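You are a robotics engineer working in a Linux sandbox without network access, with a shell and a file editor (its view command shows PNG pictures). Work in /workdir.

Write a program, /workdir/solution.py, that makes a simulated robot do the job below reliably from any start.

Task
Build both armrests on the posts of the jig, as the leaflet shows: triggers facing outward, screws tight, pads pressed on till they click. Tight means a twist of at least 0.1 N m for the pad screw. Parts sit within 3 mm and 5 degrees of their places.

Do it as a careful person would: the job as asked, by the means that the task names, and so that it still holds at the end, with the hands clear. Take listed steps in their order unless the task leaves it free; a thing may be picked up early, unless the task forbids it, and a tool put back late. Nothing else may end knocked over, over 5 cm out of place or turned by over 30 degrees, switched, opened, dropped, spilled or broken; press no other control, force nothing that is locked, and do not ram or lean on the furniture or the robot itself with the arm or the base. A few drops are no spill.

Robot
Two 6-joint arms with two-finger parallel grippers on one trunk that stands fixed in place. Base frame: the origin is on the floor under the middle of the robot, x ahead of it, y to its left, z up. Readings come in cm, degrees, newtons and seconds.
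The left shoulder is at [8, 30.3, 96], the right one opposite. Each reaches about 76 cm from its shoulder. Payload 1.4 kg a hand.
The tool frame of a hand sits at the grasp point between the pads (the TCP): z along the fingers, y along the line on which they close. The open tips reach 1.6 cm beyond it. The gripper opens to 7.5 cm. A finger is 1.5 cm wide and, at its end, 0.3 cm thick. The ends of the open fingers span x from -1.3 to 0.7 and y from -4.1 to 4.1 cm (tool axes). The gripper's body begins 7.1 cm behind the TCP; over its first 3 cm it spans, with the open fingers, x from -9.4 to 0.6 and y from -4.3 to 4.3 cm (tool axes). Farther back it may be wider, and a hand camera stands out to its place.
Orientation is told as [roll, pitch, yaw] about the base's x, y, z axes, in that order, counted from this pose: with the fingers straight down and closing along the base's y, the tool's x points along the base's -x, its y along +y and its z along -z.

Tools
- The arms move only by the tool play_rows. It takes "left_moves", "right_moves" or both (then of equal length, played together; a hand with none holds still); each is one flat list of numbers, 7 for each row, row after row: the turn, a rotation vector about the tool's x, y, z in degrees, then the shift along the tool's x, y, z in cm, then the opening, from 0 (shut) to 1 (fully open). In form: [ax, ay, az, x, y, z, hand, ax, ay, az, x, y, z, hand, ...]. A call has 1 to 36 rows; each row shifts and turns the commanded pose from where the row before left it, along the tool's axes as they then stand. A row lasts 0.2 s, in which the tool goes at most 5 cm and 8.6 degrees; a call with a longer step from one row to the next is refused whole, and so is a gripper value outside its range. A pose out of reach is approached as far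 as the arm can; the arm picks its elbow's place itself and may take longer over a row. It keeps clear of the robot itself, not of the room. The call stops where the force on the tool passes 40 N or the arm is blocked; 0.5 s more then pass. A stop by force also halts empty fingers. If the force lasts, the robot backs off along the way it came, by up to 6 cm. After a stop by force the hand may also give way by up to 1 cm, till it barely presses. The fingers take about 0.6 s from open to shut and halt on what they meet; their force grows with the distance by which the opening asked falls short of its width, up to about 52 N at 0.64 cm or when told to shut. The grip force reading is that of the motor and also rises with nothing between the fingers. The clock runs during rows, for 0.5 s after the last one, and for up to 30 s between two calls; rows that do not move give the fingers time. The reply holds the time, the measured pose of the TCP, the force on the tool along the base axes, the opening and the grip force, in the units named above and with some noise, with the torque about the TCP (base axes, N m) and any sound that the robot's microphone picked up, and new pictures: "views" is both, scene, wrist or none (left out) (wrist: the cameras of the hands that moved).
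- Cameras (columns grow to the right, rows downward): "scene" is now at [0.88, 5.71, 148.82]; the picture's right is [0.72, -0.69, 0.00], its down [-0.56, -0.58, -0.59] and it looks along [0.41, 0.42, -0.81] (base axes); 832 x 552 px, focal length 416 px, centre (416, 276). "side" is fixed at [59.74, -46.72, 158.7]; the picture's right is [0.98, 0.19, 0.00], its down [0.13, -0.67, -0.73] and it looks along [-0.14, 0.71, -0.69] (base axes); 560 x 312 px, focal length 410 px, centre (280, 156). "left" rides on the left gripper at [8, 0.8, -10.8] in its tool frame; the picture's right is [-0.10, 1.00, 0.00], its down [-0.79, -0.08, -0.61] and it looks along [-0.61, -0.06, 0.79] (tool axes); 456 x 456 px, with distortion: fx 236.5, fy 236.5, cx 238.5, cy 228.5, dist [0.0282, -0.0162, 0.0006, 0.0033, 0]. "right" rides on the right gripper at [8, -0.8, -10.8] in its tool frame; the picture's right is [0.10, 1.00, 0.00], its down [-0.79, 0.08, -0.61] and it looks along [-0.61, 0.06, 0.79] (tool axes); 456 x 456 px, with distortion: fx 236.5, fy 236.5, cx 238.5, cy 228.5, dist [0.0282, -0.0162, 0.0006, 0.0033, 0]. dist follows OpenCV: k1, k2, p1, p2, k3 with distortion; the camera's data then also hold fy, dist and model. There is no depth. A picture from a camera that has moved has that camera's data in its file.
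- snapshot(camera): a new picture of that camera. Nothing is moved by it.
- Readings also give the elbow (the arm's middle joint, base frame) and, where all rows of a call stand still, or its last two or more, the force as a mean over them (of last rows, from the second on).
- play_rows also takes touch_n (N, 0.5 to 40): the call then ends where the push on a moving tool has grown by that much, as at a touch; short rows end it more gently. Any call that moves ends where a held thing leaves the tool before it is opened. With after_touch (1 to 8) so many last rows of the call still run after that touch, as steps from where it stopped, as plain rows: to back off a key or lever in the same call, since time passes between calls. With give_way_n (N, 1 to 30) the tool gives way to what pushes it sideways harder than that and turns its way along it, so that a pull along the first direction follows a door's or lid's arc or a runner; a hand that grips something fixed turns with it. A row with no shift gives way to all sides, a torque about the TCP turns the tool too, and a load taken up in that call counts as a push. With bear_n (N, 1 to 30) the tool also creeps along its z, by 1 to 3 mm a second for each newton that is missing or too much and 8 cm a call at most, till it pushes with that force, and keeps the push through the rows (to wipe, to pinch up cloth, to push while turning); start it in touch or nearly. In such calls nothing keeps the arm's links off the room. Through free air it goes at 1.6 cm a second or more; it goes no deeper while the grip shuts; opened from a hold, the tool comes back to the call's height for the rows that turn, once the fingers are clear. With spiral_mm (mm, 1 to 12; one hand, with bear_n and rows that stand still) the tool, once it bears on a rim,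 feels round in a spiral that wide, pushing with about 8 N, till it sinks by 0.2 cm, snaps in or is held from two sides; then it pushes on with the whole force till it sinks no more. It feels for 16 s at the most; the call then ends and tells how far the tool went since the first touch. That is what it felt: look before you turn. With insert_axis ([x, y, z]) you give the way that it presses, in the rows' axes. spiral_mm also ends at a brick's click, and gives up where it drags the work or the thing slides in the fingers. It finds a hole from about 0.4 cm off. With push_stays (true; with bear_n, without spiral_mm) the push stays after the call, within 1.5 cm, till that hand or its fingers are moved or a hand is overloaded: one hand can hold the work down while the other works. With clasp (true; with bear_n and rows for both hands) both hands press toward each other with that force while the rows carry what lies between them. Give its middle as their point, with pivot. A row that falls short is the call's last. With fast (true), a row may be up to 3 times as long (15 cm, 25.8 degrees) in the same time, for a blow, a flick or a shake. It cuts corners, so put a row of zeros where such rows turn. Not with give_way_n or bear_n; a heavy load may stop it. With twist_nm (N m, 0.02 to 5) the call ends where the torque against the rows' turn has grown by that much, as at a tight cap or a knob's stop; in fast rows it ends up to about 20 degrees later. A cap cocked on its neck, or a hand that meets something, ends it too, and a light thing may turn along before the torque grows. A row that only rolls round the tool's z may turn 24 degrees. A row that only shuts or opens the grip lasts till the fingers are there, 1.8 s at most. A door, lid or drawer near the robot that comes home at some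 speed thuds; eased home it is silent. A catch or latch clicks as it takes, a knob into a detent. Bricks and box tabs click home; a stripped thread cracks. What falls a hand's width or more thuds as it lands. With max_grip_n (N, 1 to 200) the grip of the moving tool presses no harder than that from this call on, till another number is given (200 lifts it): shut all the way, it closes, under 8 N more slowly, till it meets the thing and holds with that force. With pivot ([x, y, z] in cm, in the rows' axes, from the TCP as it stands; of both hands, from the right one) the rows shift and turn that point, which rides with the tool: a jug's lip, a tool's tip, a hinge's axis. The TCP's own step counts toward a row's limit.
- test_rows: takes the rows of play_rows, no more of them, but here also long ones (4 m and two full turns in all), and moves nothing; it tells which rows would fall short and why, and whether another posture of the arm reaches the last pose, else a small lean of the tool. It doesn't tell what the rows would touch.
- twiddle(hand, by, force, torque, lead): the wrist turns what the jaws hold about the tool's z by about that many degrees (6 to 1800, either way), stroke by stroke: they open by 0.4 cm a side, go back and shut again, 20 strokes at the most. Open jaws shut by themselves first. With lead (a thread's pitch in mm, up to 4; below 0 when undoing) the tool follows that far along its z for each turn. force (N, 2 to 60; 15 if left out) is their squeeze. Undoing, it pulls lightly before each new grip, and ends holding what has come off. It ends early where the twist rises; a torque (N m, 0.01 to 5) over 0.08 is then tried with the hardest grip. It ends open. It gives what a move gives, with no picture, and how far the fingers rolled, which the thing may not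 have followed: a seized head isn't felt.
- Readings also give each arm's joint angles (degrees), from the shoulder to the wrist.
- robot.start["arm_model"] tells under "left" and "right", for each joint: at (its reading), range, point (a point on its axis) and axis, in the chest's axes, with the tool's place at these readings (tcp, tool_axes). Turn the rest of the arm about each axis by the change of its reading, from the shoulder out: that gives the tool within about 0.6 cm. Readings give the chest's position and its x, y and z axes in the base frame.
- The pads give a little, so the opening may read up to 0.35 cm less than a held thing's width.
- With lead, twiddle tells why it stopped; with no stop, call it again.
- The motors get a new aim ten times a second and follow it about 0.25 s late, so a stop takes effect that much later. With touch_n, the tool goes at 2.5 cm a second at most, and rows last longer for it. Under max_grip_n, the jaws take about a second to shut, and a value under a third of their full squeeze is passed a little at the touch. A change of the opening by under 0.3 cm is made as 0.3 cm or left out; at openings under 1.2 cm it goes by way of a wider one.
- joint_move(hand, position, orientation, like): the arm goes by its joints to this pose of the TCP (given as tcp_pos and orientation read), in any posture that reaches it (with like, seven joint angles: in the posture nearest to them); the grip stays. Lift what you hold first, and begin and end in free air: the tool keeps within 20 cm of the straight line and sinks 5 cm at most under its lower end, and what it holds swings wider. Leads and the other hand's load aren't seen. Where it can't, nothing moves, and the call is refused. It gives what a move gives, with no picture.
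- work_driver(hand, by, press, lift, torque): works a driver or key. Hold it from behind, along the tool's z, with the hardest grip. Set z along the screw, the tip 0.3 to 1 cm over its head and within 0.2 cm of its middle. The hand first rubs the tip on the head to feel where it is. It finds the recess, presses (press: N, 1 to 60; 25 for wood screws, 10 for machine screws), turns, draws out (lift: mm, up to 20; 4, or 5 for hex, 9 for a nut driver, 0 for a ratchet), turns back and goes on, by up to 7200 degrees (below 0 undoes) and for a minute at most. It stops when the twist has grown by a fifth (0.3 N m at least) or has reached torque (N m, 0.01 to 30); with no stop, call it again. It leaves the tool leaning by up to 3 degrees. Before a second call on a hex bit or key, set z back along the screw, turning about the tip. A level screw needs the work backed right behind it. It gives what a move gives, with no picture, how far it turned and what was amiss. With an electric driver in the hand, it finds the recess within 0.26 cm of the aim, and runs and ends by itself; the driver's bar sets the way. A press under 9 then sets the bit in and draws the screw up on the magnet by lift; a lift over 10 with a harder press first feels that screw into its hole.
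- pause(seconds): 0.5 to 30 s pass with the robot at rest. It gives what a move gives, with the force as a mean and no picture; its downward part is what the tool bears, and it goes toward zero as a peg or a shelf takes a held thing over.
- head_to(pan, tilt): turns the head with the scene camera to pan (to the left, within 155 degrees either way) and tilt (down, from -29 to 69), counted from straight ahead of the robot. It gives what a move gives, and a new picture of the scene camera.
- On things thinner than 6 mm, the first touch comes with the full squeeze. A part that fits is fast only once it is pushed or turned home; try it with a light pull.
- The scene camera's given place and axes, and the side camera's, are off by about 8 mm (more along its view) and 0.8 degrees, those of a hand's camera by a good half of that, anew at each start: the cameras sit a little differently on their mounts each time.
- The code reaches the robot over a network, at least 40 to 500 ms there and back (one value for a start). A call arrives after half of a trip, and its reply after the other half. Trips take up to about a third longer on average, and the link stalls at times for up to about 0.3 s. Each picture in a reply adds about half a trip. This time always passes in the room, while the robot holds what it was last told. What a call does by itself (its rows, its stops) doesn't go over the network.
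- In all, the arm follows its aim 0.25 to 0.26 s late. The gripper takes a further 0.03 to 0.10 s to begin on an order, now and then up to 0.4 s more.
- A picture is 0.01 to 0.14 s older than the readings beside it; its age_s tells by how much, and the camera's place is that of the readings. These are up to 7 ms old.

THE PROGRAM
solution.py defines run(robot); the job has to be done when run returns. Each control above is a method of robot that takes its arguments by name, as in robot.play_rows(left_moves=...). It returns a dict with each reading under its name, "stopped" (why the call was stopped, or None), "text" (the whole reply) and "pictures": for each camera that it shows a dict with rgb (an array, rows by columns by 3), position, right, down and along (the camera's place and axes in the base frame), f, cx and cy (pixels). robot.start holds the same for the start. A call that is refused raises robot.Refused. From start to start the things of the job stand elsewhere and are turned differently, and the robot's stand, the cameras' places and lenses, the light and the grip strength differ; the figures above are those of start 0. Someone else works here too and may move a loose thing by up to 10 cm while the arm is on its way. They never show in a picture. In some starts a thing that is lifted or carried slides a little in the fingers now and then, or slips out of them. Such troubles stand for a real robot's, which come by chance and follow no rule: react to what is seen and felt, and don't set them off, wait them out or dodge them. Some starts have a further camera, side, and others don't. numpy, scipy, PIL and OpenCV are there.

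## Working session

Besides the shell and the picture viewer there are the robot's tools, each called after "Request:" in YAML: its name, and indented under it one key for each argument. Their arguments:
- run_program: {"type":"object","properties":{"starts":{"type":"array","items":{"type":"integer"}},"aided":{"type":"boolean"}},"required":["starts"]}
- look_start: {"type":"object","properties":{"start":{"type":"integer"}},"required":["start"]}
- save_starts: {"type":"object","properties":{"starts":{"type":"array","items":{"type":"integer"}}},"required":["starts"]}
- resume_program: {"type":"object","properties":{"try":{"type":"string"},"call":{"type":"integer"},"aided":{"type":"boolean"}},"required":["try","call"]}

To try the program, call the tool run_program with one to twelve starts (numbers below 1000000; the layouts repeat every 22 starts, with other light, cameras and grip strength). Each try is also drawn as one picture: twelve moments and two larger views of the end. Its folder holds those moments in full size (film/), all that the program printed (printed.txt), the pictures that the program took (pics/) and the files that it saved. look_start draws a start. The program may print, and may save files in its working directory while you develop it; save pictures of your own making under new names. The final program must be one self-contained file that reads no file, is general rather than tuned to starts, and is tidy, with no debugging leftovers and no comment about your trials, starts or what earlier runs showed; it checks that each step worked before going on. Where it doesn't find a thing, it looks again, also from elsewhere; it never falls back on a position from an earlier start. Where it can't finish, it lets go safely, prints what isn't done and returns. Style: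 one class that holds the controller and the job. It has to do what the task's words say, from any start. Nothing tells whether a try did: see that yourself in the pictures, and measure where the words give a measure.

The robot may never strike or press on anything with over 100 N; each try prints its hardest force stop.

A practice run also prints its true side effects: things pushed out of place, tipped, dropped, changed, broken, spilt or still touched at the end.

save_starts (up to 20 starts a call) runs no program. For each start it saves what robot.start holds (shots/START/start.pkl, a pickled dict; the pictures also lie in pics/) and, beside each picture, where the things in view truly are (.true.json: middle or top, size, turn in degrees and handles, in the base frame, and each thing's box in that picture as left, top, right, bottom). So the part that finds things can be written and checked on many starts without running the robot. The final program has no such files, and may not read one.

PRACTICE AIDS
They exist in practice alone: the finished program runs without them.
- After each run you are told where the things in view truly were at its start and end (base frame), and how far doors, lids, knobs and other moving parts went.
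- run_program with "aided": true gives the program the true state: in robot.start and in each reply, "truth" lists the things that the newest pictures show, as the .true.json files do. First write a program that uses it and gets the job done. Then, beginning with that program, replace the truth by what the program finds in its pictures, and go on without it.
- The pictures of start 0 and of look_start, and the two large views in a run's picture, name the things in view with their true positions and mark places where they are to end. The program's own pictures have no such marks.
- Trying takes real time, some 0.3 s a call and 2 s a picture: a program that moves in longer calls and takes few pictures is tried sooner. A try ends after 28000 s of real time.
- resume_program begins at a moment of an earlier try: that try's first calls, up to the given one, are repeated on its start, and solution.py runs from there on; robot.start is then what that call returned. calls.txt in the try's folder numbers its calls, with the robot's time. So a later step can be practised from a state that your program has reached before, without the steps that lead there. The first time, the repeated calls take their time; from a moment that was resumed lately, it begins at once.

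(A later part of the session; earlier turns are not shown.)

```bash
cd /workdir; grep -c "stopped stopped" runs/094_start129/notes.txt; grep -v "settle\|measured" runs/094_start129/notes.txt | cut -c1-200 | head -150 | sed 's/; the commanded pose is now the measured one//'; tail -12 runs/094_start129/notes.txt | cut -c1-250
```

```text
20
678 driver 3.15 [160 0.89 226 0.88] [0.15 -0.07 0.00 -0.01 0.04 0.60] [0.01 0.00 0.00 -0.05 -0.23 0.08]
681 gripped [-0.09 -0.07 0.06 0.07 -0.34 -0.04] 4.18
683   drawn 1 [0.05 -0.07 1.30 -0.08 -0.33 -0.02] [-2.6, -0.1, -1.8]
684   drawn 2 [0.17 -0.06 2.93 -0.10 -0.32 -0.05] [-2.5, -0.5, -3.2]
685   drawn 3 [0.15 -0.05 4.07 -0.01 -0.78 0.08] [-3.8, -0.6, -4.4]
687   drawn 4 [0.09 -0.08 3.87 -0.28 0.27 0.04] [-2.0, -0.4, -2.9]
688   drawn 5 [0.14 -0.08 6.21 -0.04 -0.64 0.06] [-5.5, -1.4, -3.6]
690   drawn 6 [0.09 -0.13 5.76 -0.23 0.21 -0.12] [-0.9, -0.6, -2.0]
691   drawn 7 [1.06 0.13 9.13 0.53 -2.42 -0.24] [-0.9, -0.2, -2.9]
692   drawn 8 [0.72 0.02 9.01 0.12 -1.30 0.04] [4.7, 1.0, -1.9]
692 SLOW right [63 -2.00 101] [58 2.82 107] [59 3.92 101]
703 hover [0.03 0.06 1.44] [0.26 -0.09 -0.16]
710 hover [-0.02 0.02 1.67] [0.08 0.11 0.32]
719 hover [-0.49 0.61 -0.05] [-0.45 2.40 -0.13]
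727 hover [0.34 -0.56 2.50] [-0.01 -0.99 -0.40]
729   probe 2.03 2.15 0 [-0.48 -0.12] 1.09
731 bit [0.54 -0.67 0.46]
742 hover [0.03 -0.16 1.48] [-0.20 0.41 -0.03]
749 hover [0.10 -0.07 1.11] [0.08 0.60 -0.43]
752 hover [0.03 -0.12 1.61] [-0.18 0.37 -0.27]
753   probe 1.14 0.85 0 [-0.12 -0.05] 1.16
754   probe 1.14 0.93 0.20 [-0.09 0.16] 1.16
755   probe 1.14 0.97 0.40 [-0.08 0.10] 1.16
756   probe 1.14 1.02 0.60 [-0.48 0.04] 1.16
758 bit [0.07 -0.05 0.61]
761   run 11.00 [0.03 0.35 -0.25] 0.03 [-0.1, -0.3, 4.4]
763   run 11.00 [-0.02 0.39 -0.37] 0.02 [0.6, 0.8, 5.3]
765   run 11.00 [-0.02 0.44 -0.60] 0.01 [0.4, 1.6, 6.8]
767   run 11.00 [-0.00 0.42 -0.73] 0.40 [0.1, -0.7, 6.2]
768 !! stopped None ['heard: click']
769   run 11.00 [0.09 0.50 -0.76] 0.43 [1.7, 0.6, 6.9]
773 run True [0.08 -0.03 -0.09] [0.01, -0.1, 0.02]
775   out [-0.30 0.56 1.92]
775 TIGHT 1 -3.60
775 SLOW right [59 5.15 102] [52 3.96 101]
782 hover [-0.08 -0.18 1.45] [-0.04 0.13 -0.75]
785 hover [0.14 -0.10 1.50] [0.14 -0.06 -0.32]
788 hover [0.05 -0.06 1.29] [-0.00 0.31 -0.24]
789   probe 0.82 0.64 0 [-0.02 -0.27] 1.06
791 bit [-0.03 0.07 0.64]
794   run 11.00 [-0.14 0.52 -0.28] 0.02 [2.5, 1.9, 5.9]
796   run 11.00 [-0.12 0.50 -0.57] 0.05 [1.7, 1.2, 6.8]
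798   run 11.00 [-0.03 0.50 -0.79] 0.45 [1.7, 1.8, 7.8]
800 !! stopped None ['heard: click']
800   run 11.00 [-0.03 0.49 -0.80] 0.44 [2.3, -0.7, 8.2]
804 run True [-0.07 0.02 -0.22] [0.01, -0.07, 0.0]
805   out [-0.13 0.39 2.51]
805 TIGHT 1 3.60
805 SLOW right [55 -1.90 104] [59 -10 101]
816 hover [0.07 -0.08 1.11] [0.07 0.12 0.44]
821 hover [-0.01 0.08 1.20] [0.10 -0.13 0.70]
822   probe 0.73 0.33 0 [-0.12 -0.02] 0.95
823   probe 0.73 0.53 0.20 [-0.20 0.00] 0.95
824   probe 0.73 0.60 0.40 [-0.14 -0.02] 0.95
825   probe 0.73 0.61 0.60 [-0.10 -0.11] 0.95
826   probe 0.73 0.65 0.80 [-0.23 -0.18] 0.95
828 bit [-0.03 0.03 0.60]
831   run 11.00 [-0.03 -0.31 -0.05] 0.08 [3.9, 1.3, 5.8]
833   run 11.00 [0.02 -0.33 -0.33] 0.08 [2.3, 1.2, 5.3]
835   run 11.00 [-0.01 -0.34 -0.47] 0.04 [1.5, 0.7, 5.0]
837 !! stopped None ['heard: click']
837   run 11.00 [0.05 -0.30 -0.64] 0.47 [2.1, -0.4, 5.7]
841 run True [0.03 0.04 -0.09] [0.09, -0.09, -0.05]
842   out [0.21 -0.19 3.03]
842 TIGHT -1 3.60
844 SLOW right [53 -12 103] [52 -10 101]
855 hover [-0.15 0.08 1.25] [0.11 -0.28 -0.40]
859 hover [-0.00 -0.02 1.15] [-0.00 -0.01 -0.57]
860   probe 0.68 0.59 0 [-0.04 0.05] 0.93
862 bit [0.03 -0.06 0.57]
865   run 11.00 [-0.03 -0.52 -0.11] 0.04 [1.5, 0.1, 5.4]
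867   run 11.00 [-0.02 -0.51 -0.38] 0.04 [1.9, 0.6, 6.2]
869   run 11.00 [-0.02 -0.51 -0.58] 0.04 [1.9, 0.0, 6.3]
871   run 11.00 [-0.15 -0.48 -0.70] 0.54 [1.8, -0.7, 6.7]
873 !! stopped None ['heard: click']
873   run 11.00 [-0.12 -0.45 -0.71] 0.50 [2.7, -0.3, 8.3]
877 run True [0.04 0.01 -0.20] [-0.02, -0.01, -0.01]
878   out [0.11 -0.38 2.89]
878 TIGHT -1 -3.60
878 SLOW right [53 -9.62 103] [55 -14 103] [63 -17 99] [69 -19 95]
885 hover [0.14 -0.06 7.10] [0.20 -0.02 0.18]
886   probe 1.33 1.01 0 [-0.18 0.01] 0.85
887   probe 1.33 1.11 0.20 [-0.26 -0.03] 0.85
887 probed [-0.14 -0.15 6.00] [0.00 0.00]
899 hover [0.32 0.16 7.12] [0.32 -0.12 0.13]
900   probe 1.35 1.36 0 [0.02 -0.01] 1.22
900 probed [-0.03 0.11 5.76] [0.00 0.00]
901   slid [0.01 -0.08 5.28] [0.4, 0.4, -2.6]
902   slid [0.04 0.00 4.44] [2.9, 0.4, -3.1]
903   slid [-0.00 0.07 3.64] [-3.9, -0.1, -4.0]
904   slid [0.05 0.08 2.39] [4.0, 1.0, -3.3]
905   slid [0.02 0.08 1.66] [1.2, -0.5, -2.9]
906   slid [-0.01 0.05 0.77] [-0.6, -0.7, -3.9]
907   slid [-0.00 0.02 -0.02] [-2.9, -0.6, -5.4]
908   slid [0.01 0.03 -0.11] [0.4, -0.2, -2.9]
909   slid [0.02 0.06 -0.27] [0.4, 0.1, -4.5]
910   slid [-0.02 0.05 -0.28] [-0.7, -0.8, -4.0]
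910 stowed [-0.02 0.05 -0.28]
912 FAILED d and not os.path.exists('state_inventory.pkl') and tag!='inventory': s.checkpoint('inventory')
                                                                                     ~~~~~~~~~~~~^^^^^^^^^^^^^
  File "/workdir/devb.py", line 39, in checkpoint
    if not os.path.exists('state_setup.pkl') and tag!='setup': s.checkpoint('setup')
                                                               ~~~~~~~~~~~~^^^^^^^^^
  File "/workdir/devb.py", line 38, in checkpoint
    if s.counted and not os.path.exists('state_inventory.pkl') and tag!='inventory': s.checkpoint('inventory')
                         ~~~~~~~~~~~~~~^^^^^^^^^^^^^^^^^^^^^^^
RecursionError: maximum recursion depth exceeded

912 END t=2630 real=803 cpu=36
910 stowed [-0.02 0.05 -0.28]
912 FAILED d and not os.path.exists('state_inventory.pkl') and tag!='inventory': s.checkpoint('inventory')
                                                                                     ~~~~~~~~~~~~^^^^^^^^^^^^^
  File "/workdir/devb.py", line 39, in checkpoint
    if not os.path.exists('state_setup.pkl') and tag!='setup': s.checkpoint('setup')
                                                               ~~~~~~~~~~~~^^^^^^^^^
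  File "/workdir/devb.py", line 38, in checkpoint
    if s.counted and not os.path.exists('state_inventory.pkl') and tag!='inventory': s.checkpoint('inventory')
                         ~~~~~~~~~~~~~~^^^^^^^^^^^^^^^^^^^^^^^
RecursionError: maximum recursion depth exceeded

912 END t=2630 real=803 cpu=36
```

```bash
cd /workdir && awk '$1>=692 && $1<=752' runs/094_start129/notes.txt | grep -v measured | cut -c1-200; cat t108.py; sed -n 1,20p t102.py
```

```text
692   drawn 8 [0.72 0.02 9.01 0.12 -1.30 0.04] [4.7, 1.0, -1.9]
692 SLOW right [63 -2.00 101] [58 2.82 107] [59 3.92 101]
697   settle [0.36 0.21 -1.27 -0.47 0.80 0.20] [32 35 64 25 94 3.19]
698   settle [0.05 0.09 -0.97 -0.56 0.94 0.25] [32 35 64 24 94 3.18]
699   settle [-0.24 -0.08 -0.33 -0.31 0.72 0.19] [32 36 63 24 94 3.07]
700   settle [-0.12 -0.20 -0.25 -0.45 0.51 -0.10] [32 36 64 24 94 3.10]
703 hover [0.03 0.06 1.44] [0.26 -0.09 -0.16]
703   settle [0.11 0.01 -0.06 -0.27 -0.05 0.16] [32 36 64 25 94 3.10]
704   settle [0.07 0.07 -0.14 -0.08 0.10 -0.01] [32 36 63 25 94 2.80]
705   settle [0.08 0.15 -0.09 0.08 0.08 0.02] [32 36 63 25 94 2.72]
707   settle [0.04 0.12 0.71 0.33 -0.26 -0.03] [32 37 64 24 94 2.68]
710 hover [-0.02 0.02 1.67] [0.08 0.11 0.32]
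710   settle [0.10 0.08 -0.29 -0.02 -0.13 -0.32] [32 36 63 26 94 2.68]
712   settle [0.42 0.27 0.86 0.85 -1.28 -0.58] [32 37 63 26 94 2.48]
714   settle [0.28 0.43 1.27 1.32 -1.51 -0.16] [32 38 63 26 94 2.52]
715   settle [-0.31 -0.15 -0.75 -0.25 0.30 -0.13] [32 37 60 26 94 2.76]
719 hover [-0.49 0.61 -0.05] [-0.45 2.40 -0.13]
719   settle [0.49 0.39 1.43 1.57 -1.87 0.11] [32 38 62 27 94 2.65]
721   settle [0.06 0.16 0.35 0.56 -0.31 0.25] [32 37 62 26 94 2.68]
722   settle [-0.05 0.00 -0.63 -0.07 0.38 0.20] [32 37 61 26 94 2.76]
724   settle [0.45 0.45 1.47 1.40 -1.64 0.49] [32 38 63 26 94 2.89]
727 hover [0.34 -0.56 2.50] [-0.01 -0.99 -0.40]
729   probe 2.03 2.15 0 [-0.48 -0.12] 1.09
731 bit [0.54 -0.67 0.46]
732   settle [-1.20 -0.75 -0.69 -0.73 1.07 -0.12] [32 39 59 25 94 2.71]
734   settle [0.42 0.39 0.58 1.03 -1.41 -0.14] [32 37 62 27 94 2.68]
736   settle [-0.14 0.01 0.28 0.47 -0.67 -0.01] [32 38 61 26 94 2.78]
738   settle [0.04 0.18 0.56 0.96 -1.08 0.17] [33 38 61 27 94 2.80]
742 hover [0.03 -0.16 1.48] [-0.20 0.41 -0.03]
742   settle [-0.10 0.02 -0.10 0.38 -0.26 0.02] [33 38 61 26 94 2.88]
744   settle [-0.15 -0.06 0.07 0.38 -0.57 0.26] [33 38 60 27 94 3.17]
745   settle [-0.17 -0.08 -0.55 0.37 -0.16 0.03] [33 38 59 27 94 2.88]
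746   settle [-0.54 -0.35 -1.32 -0.55 0.96 0.24] [33 38 59 26 95 3.09]
749 hover [0.10 -0.07 1.11] [0.08 0.60 -0.43]
749   settle [-0.05 -0.08 0.27 0.22 -0.57 0.42] [33 38 62 26 95 3.27]
750   settle [-0.03 -0.02 -0.22 0.28 -0.40 0.30] [33 38 61 27 95 3.08]
752 hover [0.03 -0.12 1.61] [-0.18 0.37 -0.27]
from t102 import *
run=sys.argv[1];a,b=int(sys.argv[2]),int(sys.argv[3]);h=sys.argv[4]
D=load(sorted(glob.glob('runs/%s/state_0*.pkl'%run))[-1]);arm=D.arms[h];prev=None;pr=None
for n,(c,k,d,A) in enumerate(stream(run)):
    if a<=n<=b and c=='play_rows' and h+'_moves' in k:
        rows=np.reshape(k[h+'_moves'],(-1,7));P=forward(arm.nominal,prev);Q=[]
        for r in rows: P=P@from_step(np.r_[r[3:6],r[:3]]);Q.append(P)
        st=d['stopped'];row=int(st.split('row ')[1].split()[0]) if st and 'row' in st else len(rows)
        cmd=Q[row-1];q=inverse(arm.nominal,cmd);R=forward(arm.nominal,A[h]['read'])
        print(n,'%2d/%2d'%(row,len(rows)),'B' if st else ' ','cmd-before',q-pr,'cmd-read',q-A[h]['read'],'lag %.1f cm %.1f deg'%(norm((cmd-R)[:3,3]),norm(to_step(inv(R)@cmd)[3:])),'F',d[h+'_wrist_force'],'t=%.1f'%d['time_s'])
    if n>b: break
    if A: prev=A[h]['aim'];pr=A[h]['read']
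from hk import *
def stream(run):
    with open('runs/%s/log.pkl'%run,'rb') as f:
        while f.peek(1):
            e=pickle.load(f)
            yield from (e if isinstance(e,list) else [e])
if __name__=='__main__':
  os.makedirs('dirs',exist_ok=True)
  for run in sys.argv[1:]:
    F=sorted(glob.glob('runs/%s/state_[0-9]*.pkl'%run));out=[];cur=None;T=None
    for n,(c,k,d,A) in enumerate(stream(run)):
        for t in d.get('truth',[]):
            if 'jig' in t['name'] and T is None: T=flat(*t['centre'][:2],t['yaw']);jt=t
        G=[f for f in F if int(f[-8:-4])<n]
        if not G or not d.get('pictures') or not d.get('truth'): continue
        if G[-1]!=cur: cur=G[-1];D=load(cur);D.robot=R0
        D.reply=d
        for h,a in D.arms.items(): a.read,a.slack,a.base,a.width,a.offset=[A[h][k] for k in('read','slack','base','width','offset')]
        if any(A[h]['held'] for h in A): continue
        for h in d['pictures']:
```

```bash
cd /workdir && cat > t110.py <<'E'
from t102 import *
run=sys.argv[1];a,b=int(sys.argv[2]),int(sys.argv[3]);h=sys.argv[4];n0=int(sys.argv[5]) if len(sys.argv)>5 else 0
D=load(sorted(glob.glob('runs/092_start129/state_0*.pkl'))[-1]);arm=D.arms[h];pr=None;P=None
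for n,(c,k,d,A) in enumerate(stream(run)):
    if not A: continue
    if a<=n<=b and c=='play_rows' and h+'_moves' in k:
        rows=np.reshape(k[h+'_moves'],(-1,7))
        if P is None: P=forward(arm.nominal,prev)
        q0=inverse(arm.nominal,P)
        for r in rows: P=P@from_step(np.r_[r[3:6],r[:3]])
        q=inverse(arm.nominal,P);R=forward(arm.nominal,A[h]['read']);st=d['stopped']
        print(n,'%2d'%len(rows),('B'+st.split('row ')[1].split()[0]) if st else '  ','dcmd',(q-q0)[1:4],'dread',(A[h]['read']-pr)[1:4],'cmd*-read',(q-A[h]['read'])[1:4],'lag %.1f'%norm((P-R)[:3,3]),'read',A[h]['read'][1:4],'t=%.1f'%d['time_s'])
        if st: P=R
    elif a<=n<=b: print(n,c,'dread',(A[h]['read']-pr)[1:4],'t=%.1f'%d['time_s'])
    if n>b: break
    prev=A[h]['aim'];pr=A[h]['read']
E
python3 t110.py 094_start129 680 752 right
```

```text
680  8    dcmd [ 0.42 -0.67 -0.03] dread [ 0.63 -1.29 -0.  ] cmd*-read [ 0.39 -0.76  0.35] lag 0.2 read [45.1  79.71 -7.71] t=2155.6
681  3    dcmd [ 0. -0.  0.] dread [-0.01  0.01 -0.09] cmd*-read [ 0.4  -0.78  0.44] lag 0.2 read [45.09 79.73 -7.8 ] t=2157.2
682  9 B9 dcmd [-2.54 -2.19 -2.35] dread [-0.84 -0.19  0.69] cmd*-read [-1.31 -2.78 -2.59] lag 4.8 read [44.25 79.54 -7.11] t=2160.2
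683  9    dcmd [ 0.   -0.   -3.03] dread [ 0.06  0.15 -0.2 ] cmd*-read [-0.06 -0.15 -2.83] lag 1.4 read [44.31 79.69 -7.31] t=2162.8
684 10    dcmd [-2.47 -3.07  1.82] dread [-0.96 -2.27  3.21] cmd*-read [-1.57 -0.95 -4.23] lag 4.2 read [43.35 77.41 -4.09] t=2165.7
685  8    dcmd [-0.67 -1.19  1.86] dread [-1.29 -0.09  0.9 ] cmd*-read [-0.95 -2.05 -3.26] lag 4.1 read [42.07 77.32 -3.2 ] t=2168.0
686  8 B8 dcmd [-0.56 -1.31  1.9 ] dread [ 0.61 -2.45  3.08] cmd*-read [-2.13 -0.9  -4.44] lag 4.8 read [42.67 74.86 -0.12] t=2170.9
687  9    dcmd [ 0.   -0.   -4.44] dread [ 0.54  0.18 -0.84] cmd*-read [-0.54 -0.18 -3.6 ] lag 2.2 read [43.22 75.05 -0.95] t=2173.4
688 10    dcmd [-2.69 -2.32  1.95] dread [-2.23 -0.99  2.24] cmd*-read [-1.   -1.52 -3.89] lag 3.9 read [40.99 74.06  1.29] t=2176.2
689  8 B8 dcmd [-0.41 -1.54  1.99] dread [ 0.71 -2.05  2.43] cmd*-read [-2.12 -1.01 -4.33] lag 4.8 read [41.69 72.01  3.71] t=2179.0
690  9    dcmd [ 0.   -0.   -4.33] dread [ 0.45  0.55 -1.15] cmd*-read [-0.45 -0.55 -3.18] lag 2.2 read [42.15 72.55  2.56] t=2181.5
691 10    dcmd [-2.53 -2.68  2.04] dread [-2.03 -2.35  1.64] cmd*-read [-0.96 -0.88 -2.78] lag 2.8 read [40.12 70.2   4.2 ] t=2184.3
692  8    dcmd [-0.24 -1.81  2.09] dread [ 0.59 -1.51  2.09] cmd*-read [-1.79 -1.18 -2.79] lag 4.0 read [40.71 68.69  6.3 ] t=2186.7
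693 18    dcmd [-4.9  -5.54  9.61] dread [-4.5  -6.05  9.77] cmd*-read [-2.18 -0.67 -2.94] lag 3.9 read [36.2  62.64 16.07] t=2191.3
694 play_rows dread [-0.05  0.11 -0.02] t=2199.7Traceback (most recent call last):
  File "/workdir/t110.py", line 14, in <module>
    elif a<=n<=b: print(n,c,'dread',(A[h]['read']-pr)[1:4],'t=%.1f'%d['time_s'])
                                                                    ~^^^^^^^^^^
KeyError: 'time_s'
```

```bash
cd /workdir && sed -i "s/,'t=%.1f'%d\['time_s'\])/)/g" t110.py && python3 t110.py 094_start129 693 752 right | grep -v snapshot
```

```text
693 18    dcmd [-4.9  -5.55  9.61] dread [-4.5  -6.05  9.77] cmd*-read [-2.18 -0.68 -2.94] lag 3.9 read [36.2  62.64 16.07]
694 play_rows dread [-0.05  0.11 -0.02]
697  8    dcmd [-0.25  0.56  1.51] dread [-2.04  1.84  1.07] cmd*-read [-0.34 -2.07 -2.47] lag 3.0 read [34.12 64.59 17.11]
698  8    dcmd [ 0.44  0.05 -0.98] dread [ 0.56 -0.04 -0.65] cmd*-read [-0.46 -1.98 -2.81] lag 3.2 read [34.67 64.56 16.46]
699  8    dcmd [ 0.39  0.04 -0.17] dread [ 1.11 -0.55 -0.24] cmd*-read [-1.17 -1.4  -2.74] lag 3.4 read [35.78 64.01 16.22]
700  8    dcmd [-0.   0.   0.5] dread [0.   0.09 0.  ] cmd*-read [-1.17 -1.49 -2.24] lag 3.3 read [35.78 64.1  16.22]
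701  8    dcmd [ 0.   -0.    0.33] dread [ 0.   -0.01  0.69] cmd*-read [-1.17 -1.48 -2.6 ] lag 3.4 read [35.78 64.09 16.91]
704  8    dcmd [ 0.    0.   -0.13] dread [-0.02 -0.15  0.11] cmd*-read [-1.15 -1.32 -2.84] lag 3.3 read [35.76 63.94 17.02]
705  8    dcmd [-0.    0.   -0.12] dread [-0.01  0.04  0.06] cmd*-read [-1.14 -1.36 -3.03] lag 3.4 read [35.75 63.98 17.09]
706  8 B8 dcmd [-0.    0.   -0.23] dread [0.38 0.03 2.52] cmd*-read [-1.52 -1.4  -5.78] lag 4.9 read [36.13 64.01 19.61]
707  9    dcmd [ 0.   -0.   -3.34] dread [ 0.02  0.9  -3.4 ] cmd*-read [-0.02 -0.9   0.07] lag 0.7 read [36.15 64.91 16.2 ]
708  8    dcmd [-1.27 -2.42  1.17] dread [-0.16 -1.78  1.53] cmd*-read [-1.14 -1.54 -0.3 ] lag 2.5 read [35.99 63.13 17.73]
711  8 B8 dcmd [-0.05  0.72 -0.75] dread [0.44 0.64 1.95] cmd*-read [-1.63 -1.46 -3.  ] lag 4.0 read [36.44 63.77 19.68]
712  9    dcmd [ 0.   -0.   -3.33] dread [ 0.17  0.04 -1.77] cmd*-read [-0.17 -0.04 -1.55] lag 0.8 read [36.61 63.81 17.91]
713  8 B8 dcmd [-1.36 -2.93  0.48] dread [ 0.18 -0.79  2.08] cmd*-read [-1.72 -2.19 -3.16] lag 4.7 read [36.79 63.02 19.99]
714  9    dcmd [ 0.   -0.   -2.65] dread [ 0.43  0.41 -1.86] cmd*-read [-0.43 -0.41 -0.78] lag 1.1 read [37.22 63.43 18.13]
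715  8    dcmd [-1.22 -4.15  1.26] dread [-0.36 -2.42  0.38] cmd*-read [-1.29 -2.14  0.1 ] lag 3.0 read [36.86 61.01 18.51]
716  8 B8 dcmd [-0.07  0.91 -0.27] dread [0.32 0.78 2.27] cmd*-read [-1.68 -2.01 -2.45] lag 4.2 read [37.18 61.79 20.78]
717  9    dcmd [ 0.   -0.   -2.92] dread [ 0.61  0.77 -1.82] cmd*-read [-0.6  -0.77 -1.1 ] lag 1.7 read [37.78 62.57 18.96]
720  8 B8 dcmd [-1.84 -1.89 -0.83] dread [-1.38 -0.13  0.79] cmd*-read [-1.06 -2.54 -2.72] lag 4.2 read [36.4  62.44 19.74]
721  9    dcmd [-0.    0.   -2.55] dread [ 0.46  0.46 -2.05] cmd*-read [-0.46 -0.46 -0.51] lag 1.0 read [36.86 62.9  17.7 ]
722  8    dcmd [-1.35 -1.97  0.46] dread [-0.34 -1.1   0.47] cmd*-read [-1.47 -1.33 -0.52] lag 2.8 read [36.53 61.8  18.17]
723  8 B8 dcmd [-0.08  1.19 -0.8 ] dread [0.25 1.43 1.47] cmd*-read [-1.8  -1.57 -2.8 ] lag 4.1 read [36.77 63.23 19.64]
724  9    dcmd [ 0.   -0.   -2.81] dread [ 0.55  0.39 -1.54] cmd*-read [-0.55 -0.39 -1.27] lag 1.4 read [37.33 63.61 18.11]
725  8    dcmd [-1.21 -4.4   1.13] dread [-0.39 -3.22  0.39] cmd*-read [-1.36 -1.57 -0.52] lag 2.9 read [36.93 60.4  18.49]
728  6 B6 dcmd [ 1.8   0.57 -0.25] dread [ 2.21 -0.58  0.25] cmd*-read [-1.78 -0.42 -1.03] lag 2.6 read [39.14 59.81 18.75]
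729  9    dcmd [ 0.   -0.   -4.31] dread [ 0.38  0.11 -0.74] cmd*-read [-0.38 -0.11 -3.57] lag 1.9 read [39.52 59.92 18.01]
732  6    dcmd [-2.31 -1.24 -0.06] dread [-0.99 -0.59 -0.5 ] cmd*-read [-1.69 -0.76 -3.13] lag 3.6 read [38.53 59.33 17.51]
733  8 B8 dcmd [-1.45  2.03 -0.05] dread [-1.8   2.99  2.79] cmd*-read [-1.34 -1.71 -5.97] lag 5.1 read [36.73 62.32 20.3 ]
734  9    dcmd [ 0.   -0.   -2.43] dread [ 0.25  0.36 -1.52] cmd*-read [-0.25 -0.36 -0.92] lag 0.9 read [36.98 62.68 18.78]
735  8 B8 dcmd [-1.34 -2.71 -0.31] dread [ 0.19 -1.18  2.04] cmd*-read [-1.78 -1.9  -3.27] lag 4.6 read [37.17 61.5  20.82]
736  9    dcmd [-0.    0.   -3.26] dread [ 0.44  0.11 -2.52] cmd*-read [-0.44 -0.11 -0.73] lag 0.8 read [37.61 61.61 18.3 ]
737  8 B8 dcmd [-1.33 -1.82  0.6 ] dread [-0.16 -1.01  2.91] cmd*-read [-1.61 -0.92 -3.04] lag 3.5 read [37.45 60.6  21.21]
738  9    dcmd [ 0.  -0.  -3.2] dread [ 0.3   0.98 -2.4 ] cmd*-read [-0.3  -0.98 -0.79] lag 1.4 read [37.76 61.58 18.81]
739  8 B8 dcmd [-1.79 -1.43  0.15] dread [-0.82 -0.5   2.72] cmd*-read [-1.28 -1.91 -3.37] lag 4.1 read [36.94 61.08 21.53]
740  9    dcmd [ 0.   -0.   -3.49] dread [ 0.26  0.53 -3.22] cmd*-read [-0.26 -0.54 -0.27] lag 0.8 read [37.2  61.61 18.31]
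743  8 B8 dcmd [-1.33 -1.89  0.42] dread [ 0.18 -0.84  3.36] cmd*-read [-1.77 -1.58 -3.21] lag 4.3 read [37.38 60.77 21.67]
744  9    dcmd [ 0.   -0.   -3.74] dread [ 0.42  0.04 -2.88] cmd*-read [-0.42 -0.04 -0.87] lag 0.8 read [37.8  60.81 18.8 ]
745  8    dcmd [-1.38 -1.85  0.69] dread [-0.13 -1.    0.73] cmd*-read [-1.67 -0.89 -0.91] lag 2.8 read [37.67 59.81 19.53]
746  8    dcmd [-0.13  0.71 -0.86] dread [-0.51  0.12 -1.04] cmd*-read [-1.29 -0.3  -0.73] lag 1.9 read [37.16 59.93 18.49]
747  8    dcmd [-0.09  1.37 -0.11] dread [-0.03  2.39 -0.68] cmd*-read [-1.35 -1.31 -0.15] lag 2.5 read [37.13 62.32 17.81]
750  8    dcmd [ 0.03 -0.37  0.58] dread [-0.03 -0.99  0.9 ] cmd*-read [-1.3  -0.69 -0.47] lag 2.1 read [37.1  61.33 18.71]
```

```bash
cd /workdir && python3 - <<'E'
from ed import *
between('c_motion.py','''        aims += [aims[-1]] * 2 + [slack_aim] *''','''        arm.last_move = Record(''','''        laden, full_load = arm.held is self.driver is not None, arm.load
        arm.load = full_load + laden * arm.relief * friction * SHOULDER
        aims += [aims[-1]] * 2 + [slack_aim + arm.load - full_load] * (len(TREMOR) - 3 if shake else 1)
        sizes = [0.75] * (len(aims) - len(TREMOR)) + TREMOR
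        reply = self.play(arm, [aim + (-1) ** k * sizes[k] * shaken for k, aim in enumerate(aims)], **options)
        if reply['stopped']:
            if not (laden and 'blocked;' in reply['stopped'] and abs(last - self.joints(arm)).max() < 8):
                raise Trouble('the %s arm was stopped: %s' % (arm.name, reply['stopped']))
            # The lag under the driver's weight can pass for a blocked arm. The command then starts anew from where the arm
            # stood, and the wrist sinks till it is led again. From then on, the shoulder's friction bears more of the weight.
            arm.relief = min(arm.relief + 0.15, 0.55)
            arm.aim = arm.read + 0.8 * full_load * WRIST * ((last - self.joints(arm)) * full_load > 0.4 * full_load ** 2)
            arm.load = full_load + (arm.relief + 0.2) * friction * SHOULDER
            aim = np.where(WRIST, last - arm.offset, arm.read) + arm.load
            self.play(arm, [aim + (-1) ** k * size * shaken for k, size in enumerate([0.75] + TREMOR)])
            learn = 0
''')
sub('a_geo.py','WRIST = np.arange(6) > 2\n','SHOULDER, WRIST = np.arange(6) == 1, np.arange(6) > 2\n')
sub('c_motion.py','friction=np.ones(6), read=None, held=None, grip=None,\n                                  opening','friction=np.ones(6), relief=0, read=None, held=None,\n                                  grip=None, opening')
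s=open('devb.py').read()
s=s.replace("[vars(a).setdefault('friction',np.ones(6)) for a in s.arms.values()];","[vars(a).setdefault('friction',np.ones(6)) for a in s.arms.values()];[vars(a).setdefault('relief',0) for a in s.arms.values()];")
s=s.replace("if s.counted and not os.path.exists('state_inventory.pkl') and tag!='inventory': s.checkpoint('inventory')","if s.counted and not os.path.exists('state_inventory.pkl') and tag not in('inventory','setup'): s.checkpoint('inventory')")
open('devb.py','w').write(s)
E
sed -n '/def drive/,/def learn/p' src/c_motion.py; grep -n "SHOULDER" src/*.py | head; python3 mk.py && python3 lint.py
cat > x20.py <<'E'
D.tighten()
E
echo '{"real":6000,"troubles":8,"exp":"x20.py"}' > dev.json
```

```text
    def drive(self, arm, path, learn=0.8, shake=True, push=None, widen=0.5, **options):
        """Move through true joint angles. The large joints are led by their friction; a slight tremor frees the wrist of its own."""
        aims, last, way, shaken = [], self.joints(arm), np.zeros(6), WRIST & shake
        rest = arm.read + np.clip(arm.aim - arm.load - arm.read, -0.5, 0.5)
        for q in path:
            moving = (abs(q - last) > 0.03) | shaken
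            way, last = np.where(moving, np.copysign(1, q - last), way), np.where(moving, q, last)
            arm.load = self.lead(arm, last, push)
            friction = arm.friction * (FRICTION_PLAY + FRICTION_BY_REACH * norm((forward(arm, last) - arm.base)[:2, 3]))
            slack_aim = np.where(way == 0, rest, last - arm.offset + way * arm.backlash) + arm.load
            aims.append(slack_aim + way * friction * ~shaken)
        laden, full_load = arm.held is self.driver is not None, arm.load
        arm.load = full_load + laden * arm.relief * friction * SHOULDER
        aims += [aims[-1]] * 2 + [slack_aim + arm.load - full_load] * (len(TREMOR) - 3 if shake else 1)
        sizes = [0.75] * (len(aims) - len(TREMOR)) + TREMOR
        reply = self.play(arm, [aim + (-1) ** k * sizes[k] * shaken for k, aim in enumerate(aims)], **options)
        if reply['stopped']:
            if not (laden and 'blocked;' in reply['stopped'] and abs(last - self.joints(arm)).max() < 8):
                raise Trouble('the %s arm was stopped: %s' % (arm.name, reply['stopped']))
            # The lag under the driver's weight can pass for a blocked arm. The command then starts anew from where the arm
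            # stood, and the wrist sinks till it is led again. From then on, the shoulder's friction bears more of the weight.
            arm.relief = min(arm.relief + 0.15, 0.55)
            arm.aim = arm.read + 0.8 * full_load * WRIST * ((last - self.joints(arm)) * full_load > 0.4 * full_load ** 2)
            arm.load = full_load + (arm.relief + 0.2) * friction * SHOULDER
            aim = np.where(WRIST, last - arm.offset, arm.read) + arm.load
            self.play(arm, [aim + (-1) ** k * size * shaken for k, size in enumerate([0.75] + TREMOR)])
            learn = 0
        arm.last_move = Record(way=way, goal=last, friction=friction)
        self.learn(arm, learn, widen)

    def learn(self, arm, share=0.8, widen=0.5):
src/a_geo.py:93:SHOULDER_SAG = np.array([0, 0, -0.15, 0, -0.55, 0])
src/a_geo.py:105:SHOULDER, WRIST = np.arange(6) == 1, np.arange(6) > 2
src/c_motion.py:180:        arm.load = full_load + laden * arm.relief * friction * SHOULDER
src/c_motion.py:191:            arm.load = full_load + (arm.relief + 0.2) * friction * SHOULDER
src/d_look.py:219:                yield arm, Record(side=arm.side, offset=p[:6], base=away @ arm.nominal.base @ from_step(SHOULDER_SAG + p[6:12]),
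2772 lines
attrs never read ['boxes']
longest 151
```

Request:
resume_program:
  try: "092_start129"
  call: 677
  aided: true

```text
start 129: the program ran to its end; ended at 2508 s after 178 calls; force stops 0; side effects: none; picture: runs/095_start129/film.png
truly, at the start (base frame, cm): arm column middle [49.5, 39.4, 78.2], turned -4.0 degrees; height trigger middle [34.6, 22.5, 74.8], turned 14.0 degrees; trigger spring middle [48.1, -6.7, 74.9], turned 94.0 degrees; pad plate middle [61.2, 22.3, 74.5], turned -94.0 degrees; arm column middle [66.5, 2.7, 78.2], turned -164.0 degrees; height trigger middle [33.0, -0.1, 74.8], turned 43.0 degrees; trigger spring middle [53.7, -45.3, 74.9], turned 122.0 degrees; pad plate middle [48.3, -27.9, 74.5], turned -95.0 degrees; pad screw middle [42.8, 7.9, 74.4], turned 46.0 degrees; pad screw middle [57.1, -20.2, 74.4], turned -56.0 degrees; arm pad middle [64.6, 39.9, 75.4], turned 11.0 degrees; pad screw middle [36.8, -14.0, 74.4], turned -141.0 degrees; pad screw middle [38.6, 18.4, 74.4], turned 140.0 degrees; arm pad middle [49.7, -36.8, 75.4], turned 90.0 degrees; electric cross screwdriver middle [70.0, -18.8, 89.9], turned -90.0 degrees; way bar (green end pushed in: it drives in; red: o middle [69.5, -18.8, 84.8], slid to 0.5 (shut -0.5, open 0.5)
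truly, at the end (base frame, cm): arm column middle [55.6, 4.0, 81.7], turned 90.0 degrees; height trigger middle [55.6, 5.3, 85.1], turned 89.0 degrees; trigger spring middle [55.6, 3.9, 85.8], turned 60.0 degrees; pad plate middle [55.5, 3.8, 86.4], turned -91.0 degrees; arm column middle [55.6, -10.0, 81.7], turned -91.0 degrees; height trigger middle [55.5, -11.4, 85.1], turned -91.0 degrees; trigger spring middle [55.5, -10.0, 85.8], turned -164.0 degrees; pad plate middle [55.6, -10.0, 86.4], turned -89.0 degrees; pad screw middle [52.0, -10.0, 85.7], turned -6.0 degrees; arm pad middle [64.6, 39.9, 75.4], turned 11.0 degrees; pad screw middle [59.2, -10.1, 85.7], turned -31.0 degrees; arm pad middle [49.7, -36.8, 75.4], turned 90.0 degrees; electric cross screwdriver middle [70.1, -18.7, 89.9], turned -89.0 degrees; way bar (green end pushed in: it drives in; red: o middle [69.6, -18.7, 84.9], slid to 0.5 (shut -0.5, open 0.5); cross screwdriver middle [70.0, -27.3, 84.1], turned -90.0 degrees; electric cross screwdriver shaft middle [70.1, -18.7, 79.5], turned to -9664.9 degrees (shut 0.0, open 360.0)
truly, parts that move: way bar (green end pushed in: it drives in; red: o slides from -5 (shut) to 5 (open) mm: 5 at the start, 5 to 5 on the way, 5 at the end; electric cross screwdriver shaft turns from 0 (shut) to 360 (open) degrees: 0 at the start, -9665 to 0 on the way, -9664.9 at the end
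```

```bash
cd /workdir; grep -c "stopped stopped" runs/095_start129/notes.txt; grep -v " measured \[\|  run \|drawn" runs/095_start129/notes.txt | cut -c1-110 | head -120
```

```text
3
678 driver 3.15 [157 0.91 229 0.86] [0.15 -0.06 0.00 -0.02 0.04 0.64] [0.02 0.00 0.00 -0.06 -0.24 0.10]
679   settle [0.20 0.13 0.01 0.11 0.18 -0.05] [11 45 80 -0.28 101 6.90]
680   settle [-0.04 0.09 -0.00 -0.04 0.08 -0.06] [11 46 79 0.33 101 6.99]
681   settle [0.02 0.03 0.24 -0.30 0.00 -0.11] [11 46 80 -0.11 100 7.19]
682   settle [0.17 0.09 0.33 -0.08 -0.65 -0.25] [10 46 79 0.80 100 7.02]
683   settle [0.08 0.02 0.12 -0.29 -0.26 -0.32] [10 45 79 0.54 100 7.08]
684 gripped [0.14 -0.06 -0.01 -0.33 0.24 0.07] 4.18
686 !! stopped stopped in row 8 (right hand): the arm was blocked; the commanded pose is now the measured one 
689 !! stopped stopped in row 8 (right hand): the arm was blocked; the commanded pose is now the measured one 
694 SLOW right [66 -5.76 97] [57 2.75 107] [59 3.84 101]
699   settle [-0.08 -0.06 -0.60 -0.36 0.40 0.06] [32 36 63 26 94 3.59]
700   settle [0.13 0.09 0.33 0.23 -0.16 -0.10] [32 36 64 25 94 3.38]
701 !! stopped stopped in row 8 (right hand): the arm was blocked; the commanded pose is now the measured one 
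702   settle [-0.07 0.11 0.30 0.30 -0.03 0.28] [32 37 64 25 94 3.50]
703   settle [-0.28 -0.16 -0.61 -0.35 0.66 0.06] [32 37 62 26 94 3.49]
706 hover [0.07 -0.27 1.88] [-0.17 -0.66 -0.72]
706   settle [-0.18 0.01 -0.50 -0.17 0.66 0.72] [33 37 62 26 94 3.38]
707   settle [0.11 0.07 0.53 0.22 -0.17 0.50] [33 37 64 25 94 3.38]
708   settle [0.13 0.13 0.05 0.19 -0.05 0.56] [33 37 63 26 94 3.37]
709   settle [-0.08 -0.12 -0.23 -0.35 0.38 0.62] [33 37 63 25 94 3.58]
712 hover [0.11 -0.21 1.68] [0.09 -0.55 -0.76]
712   settle [-0.14 -0.05 -0.30 -0.35 0.44 0.76] [33 37 63 25 94 3.50]
713   settle [-0.01 0.01 -0.16 -0.02 0.27 0.29] [33 37 63 26 94 3.09]
715 hover [-0.00 -0.08 1.53] [-0.30 -0.25 -0.18]
716   probe 1.06 0.96 0 [-0.32 0.08] 1.40
718 bit [0.08 -0.02 0.63]
725 !! stopped None ['heard: click']
729 run True [0.05 -0.03 -0.08] [-0.01, -0.01, -0.06]
730   out [0.03 0.04 3.47]
730 TIGHT 1 -3.60
730 SLOW right [57 3.22 102] [54 5.37 103] [52 3.90 101]
735   settle [0.10 -0.04 0.59 0.64 -0.66 -0.34] [35 23 85 18 87 -1.89]
736   settle [0.17 0.07 0.52 0.71 -0.90 0.06] [35 23 85 18 87 -1.59]
737   settle [0.07 0.02 0.09 0.55 -0.67 0.09] [35 23 84 19 87 -1.59]
738   settle [0.05 0.08 0.09 0.67 -0.62 0.04] [35 23 84 19 87 -1.74]
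741 hover [-0.08 -0.21 1.08] [-0.23 1.03 0.47]
741   settle [-0.19 0.10 0.30 0.82 -0.66 -0.48] [35 23 84 18 88 -1.55]
742   settle [-0.13 0.10 -0.37 0.23 -0.06 -0.39] [35 22 84 18 88 -1.40]
743   settle [0.08 -0.03 0.06 0.11 -0.44 -0.83] [35 22 85 18 87 -1.40]
744   settle [-0.02 -0.01 -0.00 0.13 -0.25 -0.82] [35 22 85 17 87 -1.50]
746 hover [0.02 -0.10 1.42] [-0.05 0.76 1.07]
747   probe 0.95 0.88 0 [-0.27 0.07] 0.94
749 bit [-0.04 -0.06 0.52]
757 !! stopped None ['heard: click']
762 run True [-0.20 0.20 -0.15] [-0.06, 0.11, 0.0]
763   out [-0.17 0.46 2.71]
763 TIGHT 1 3.60
763 SLOW right [57 -11 107] [59 -10 101]
768   settle [0.36 0.13 -0.11 0.07 -0.19 -0.23] [20 19 88 17 91 0.57]
769   settle [-0.12 -0.01 -0.13 -0.16 0.79 -0.02] [20 19 89 15 91 0.62]
770   settle [0.12 -0.05 0.03 -0.18 0.32 -0.18] [20 19 89 16 91 0.68]
771   settle [-0.11 -0.02 -0.11 -0.24 0.75 0.12] [20 19 89 15 91 0.77]
774 hover [-0.21 -0.05 1.33] [0.15 -0.04 0.26]
774   settle [0.10 -0.19 0.05 -0.15 -0.01 -0.26] [20 19 89 16 91 0.77]
775   settle [0.06 -0.03 0.08 -0.07 -0.01 0.36] [20 19 89 16 92 1.06]
777 hover [-0.09 -0.00 1.33] [0.24 -0.02 -0.42]
778   probe 0.86 0.45 0 [-0.08 -0.02] 0.77
779   probe 0.86 0.63 0.20 [-0.05 0.01] 0.77
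780   probe 0.86 0.73 0.40 [-0.22 0.13] 0.77
782 bit [-0.03 0.02 0.61]
791 !! stopped None ['heard: click']
795 run True [0.03 0.05 -0.10] [0.02, -0.12, -0.01]
796   out [-0.03 -0.12 3.18]
796 TIGHT -1 3.60
798 SLOW right [50 -11 106] [52 -10 101]
804   settle [-0.06 -0.04 -0.23 0.12 0.13 -0.21] [25 5.95 103 16 96 3.50]
805   settle [-0.03 -0.12 -0.13 -0.05 0.04 -0.16] [25 5.95 103 16 96 3.68]
806   settle [0.07 0.01 -0.01 0.09 -0.24 0.17] [25 5.98 103 16 97 3.88]
807   settle [-0.02 0.03 -0.03 0.09 -0.07 0.28] [25 5.98 103 16 97 3.88]
809 hover [0.00 0.02 1.39] [-0.06 0.40 -0.16]
810   probe 0.92 0.74 0 [-0.19 0.07] 0.70
811   probe 0.92 0.81 0.20 [-0.19 -0.03] 0.70
812   probe 0.92 0.82 0.40 [-0.19 -0.14] 0.70
814 bit [-0.00 -0.08 0.60]
822 !! stopped None ['heard: click']
827 run True [-0.03 0.05 -0.19] [0.04, -0.05, -0.02]
828   out [0.08 -0.39 2.58]
828 TIGHT -1 -3.60
828 SLOW right [54 -10 103] [60 -12 104] [68 -19 99] [69 -19 96]
833   settle [-0.08 0.09 -0.45 0.05 0.42 0.16] [11 41 68 16 101 6.79]
834   settle [0.09 -0.01 0.22 -0.06 -0.10 0.02] [11 41 69 15 101 6.91]
836 hover [0.01 -0.00 6.63] [0.02 0.13 -0.40]
837   probe 0.86 0.42 0 [0.32 0.20] 0.70
837 probed [-0.15 -0.10 6.21] [0.00 0.00]
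839   settle [-0.10 0.05 -0.17 -0.11 0.48 0.62] [11 41 69 15 101 6.99]
840   settle [-0.01 -0.04 -0.15 -0.11 0.29 0.21] [11 41 68 15 101 6.79]
842 hover [0.23 0.08 7.12] [0.05 -0.34 -0.13]
843   probe 1.35 1.21 0 [-0.20 0.08] 0.92
844   probe 1.35 1.19 0.20 [-0.11 0.01] 0.92
845   probe 1.35 1.27 0.40 [-0.27 0.15] 0.92
845 probed [-0.03 -0.05 5.85] [0.00 0.00]
846   slid [0.05 -0.13 5.00] [-5.6, -1.3, -4.8]
847   slid [0.08 -0.07 4.16] [2.4, 2.1, -2.0]
848   slid [0.09 -0.03 3.44] [-0.7, -0.9, -2.8]
849   slid [0.09 -0.10 2.50] [-2.1, -0.4, -3.8]
850   slid [0.07 -0.10 1.66] [-1.7, -0.4, -2.6]
851   slid [0.07 -0.06 0.79] [-1.1, -0.7, -3.2]
852   slid [0.04 -0.02 -0.11] [0.1, 0.2, -2.2]
853   slid [0.04 -0.00 -0.14] [-1.3, -0.3, -1.4]
853 stowed [0.04 -0.00 -0.14]
855 GAVEUP
855 END t=2508 real=579 cpu=30
```

```bash
cd /workdir && echo '{"real":6000,"troubles":8,"exp":0}' > dev.json; cp -r src src_v16; grep -n "^class \|^def \|^import\|^from" final.py | cut -c1-110 | head -130; grep -n "#" final.py | grep -v "# -----" | cut -c1-190; grep -n "open(\|truth\|pickle\|print(\|sleep" final.py
```

```text
7:import itertools
8:from functools import partial
10:import cv2
11:import numpy as np
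12:from scipy.ndimage import median_filter
13:from scipy.optimize import least_squares
14:from scipy.spatial import ConvexHull
15:from scipy.spatial.transform import Rotation
18:class Record:
31:def rot(axis, degrees):
40:def shift(x=0.0, y=0.0, z=0.0):
47:def flat(x, y, yaw, z=TABLE):
51:def inv(pose):
55:def apply(pose, points):
62:def from_step(step):
69:def to_step(pose):
73:def yaw_of(pose):
77:def norm(v):
81:def first(entry):
85:def unit(v):
115:def link_poses(arm, q):
125:def forward(arm, q):
129:def inverse(arm, tool):
148:def joint_torques(arm, q, point, force):
154:def joint_room(q):
160:def beads(a, b, count, radius):
164:def finger_beads():
184:def hand_beads(opening):
189:def bulk(opening=FULL_OPENING):
195:def place_beads(pose, spheres):
200:def altitude(tool):
206:def box_gap(spheres, frames, halves):
219:def pinch(x, y, low, heading, tilt):
261:def box_beads(boxes, spacing=1.2):
271:def top_of(thing):
276:class Trouble(Exception):
299:def has_fallen(thing):
303:def astray(thing):
308:def righted(thing):
315:def facts(count, middle, marks, entry, mouth=None, stand=0, aim=0.05, turn=1.2, rubs=(), play=0.3,
348:def holes(post):
353:def grasp(pose, width, cost=0.0, release=0.0, twists=(), approach=None):
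364:def screw_grasp(heading, tilt):
400:def side_grasps(heights, depth, width, tilts):
413:def twisted_grasps(thing):
434:def shoved(kind, starts, ways):
452:def strokes(thing, margin):
471:def from_shoulder(points):
477:def prism(x0, x1, y0, y1, z0, z1, corner=0.0, bevel=0.0):
487:def disc(x, y, z, radius):
492:def rod(x, y, z0, z1, radius, top_radius=None):
496:def piece(*corners, outline=True, solid=True):
505:def slab(x0, x1, y0, y1, z0, z1, corner=0.0):
510:def post_pieces(side):
516:def column_pieces():
523:def finger_pieces():
566:def body(kind, pose, parent=None, sigma=None):
571:def world(item):
576:def lineage(item):
580:def finger_bodies(hand, opening):
584:def picture_pose(picture):
591:def against_mat(rgb):
603:def make_view(picture, camera, robot_parts):
613:def distort(view, xy):
620:def pixels(view, points):
625:def project(view, points):
629:def on_plane(view, uv, height):
639:def hidden(points, eye, blockers):
661:def outline_points(view, item, others):
699:def edge_profiles(image, uv, normals, reach):
710:def edge_strength(view, item, uv, normals, reach):
722:def find_edges(view, item, uv, normals, reach, slide):
741:def edge_slopes(view, spots, normals):
748:def information(view, item, others):
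757:def step_slopes(view, item, points, normals, free):
767:def search(sightings, others, free, spread=2.0, reach=16, count=120):
793:def fit(sightings, others, reaches=(4, 3, 2, 2), slide=0):
828:def overall(results):
833:def accept(item):
858:def likeness(colour, kind):
865:def silhouettes(view, items, margin):
876:def stencil(kind, pose, eye, middle, cell, half):
887:def detect(view, kind, known, centre, reach, count, rests):
931:def same_place(one, other, small=1.0):
936:def loosened(kind, pose, sigma, pivot=None, parent=None):
942:def resting(kind, pose, spread=0.6, turn=6):
951:def brightness(view, pose, points):
956:def facing(view, kind, pose, others):
967:def orient(view, thing, pose, others):
973:def recognise(view, kind, pose, known):
980:def in_view(view, points, others, margin=0.5):
986:def plate_floor(view, plate, others):
994:def clutter(view, plate, others):
1003:def stray_screw(view, plate, hole):
1024:def patches(view, mask, least, height):
1030:def zone(pose, *boxes):
1036:class ArmrestBuilder:
2770:def run(robot):
101:# Place of the jig, then for each arm: joint offsets, shoulder pose, camera mount, backlash of the first joint.
229:# Boxes (x0, x1, y0, y1, z0, z1) in the frame of each kind of thing.
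245:# In the frame of the jig: where parts may lie; the wall, the next bench, and the strip and the slats of the next job.
253:# How far a part may have swung (degrees) and slid down (cm) in the fingers, the likeliest first.
255:# Long parts turn when they are pushed: half their width and length, the radius of their corners, and heights at which to push.
282:# The ways in which a part can lie on the table, the usual one first, and the turn after which it looks the same.
292:# The ways in which a part can lie once it has fallen over.
343:# Height of each part's seat over the foot of the column (of a column: over the table), and the turns in which it fits there.
372:# Grasps with which a part can be put into its seat.
383:# Grasps that only bring a part from an awkward place or pose to a better one on the table.
406:# Grasps for turning a fallen part back onto its feet.
427:                    # Pinched from end to end, a screw would shoot away: the fingers take the rim of its head.
816:                # Blur and glare widen or narrow a whole outline a little; that says nothing of its distance.
841:# Colour against the mat, its spread, and the cell size (cm) at which a part is searched for.
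851:# Parts that go in only one way round: spots on the gap that tells their side, and on the wall beside it.
1007:    # Where the rays pass the heights of a lying screw's head, of a standing one's, and of the flanges.
1221:            # The lag under the driver's weight can pass for a blocked arm. The command then starts anew from where the arm
1222:            # stood, and the wrist sinks till it is led again. From then on, the shoulder's friction bears more of the weight.
1497:            # A late arm may still have been on its way when the picture was taken.
2168:            # Coils and threads are hard to make out, so each look starts afresh from how they were at the pick.
2277:            # As the wrist yields, a screw's tip skids the way that the fingers point.
2565:        # The twist that is left in the bit wedges it in the recess.
2744:                print('Setback while trying to %s: %s' % (name, trouble))
2757:            print('Not done: %s.' % '; '.join(left) if left else 'Both armrests are built.')
2767:                print('Setback while letting go: %s' % trouble)
```

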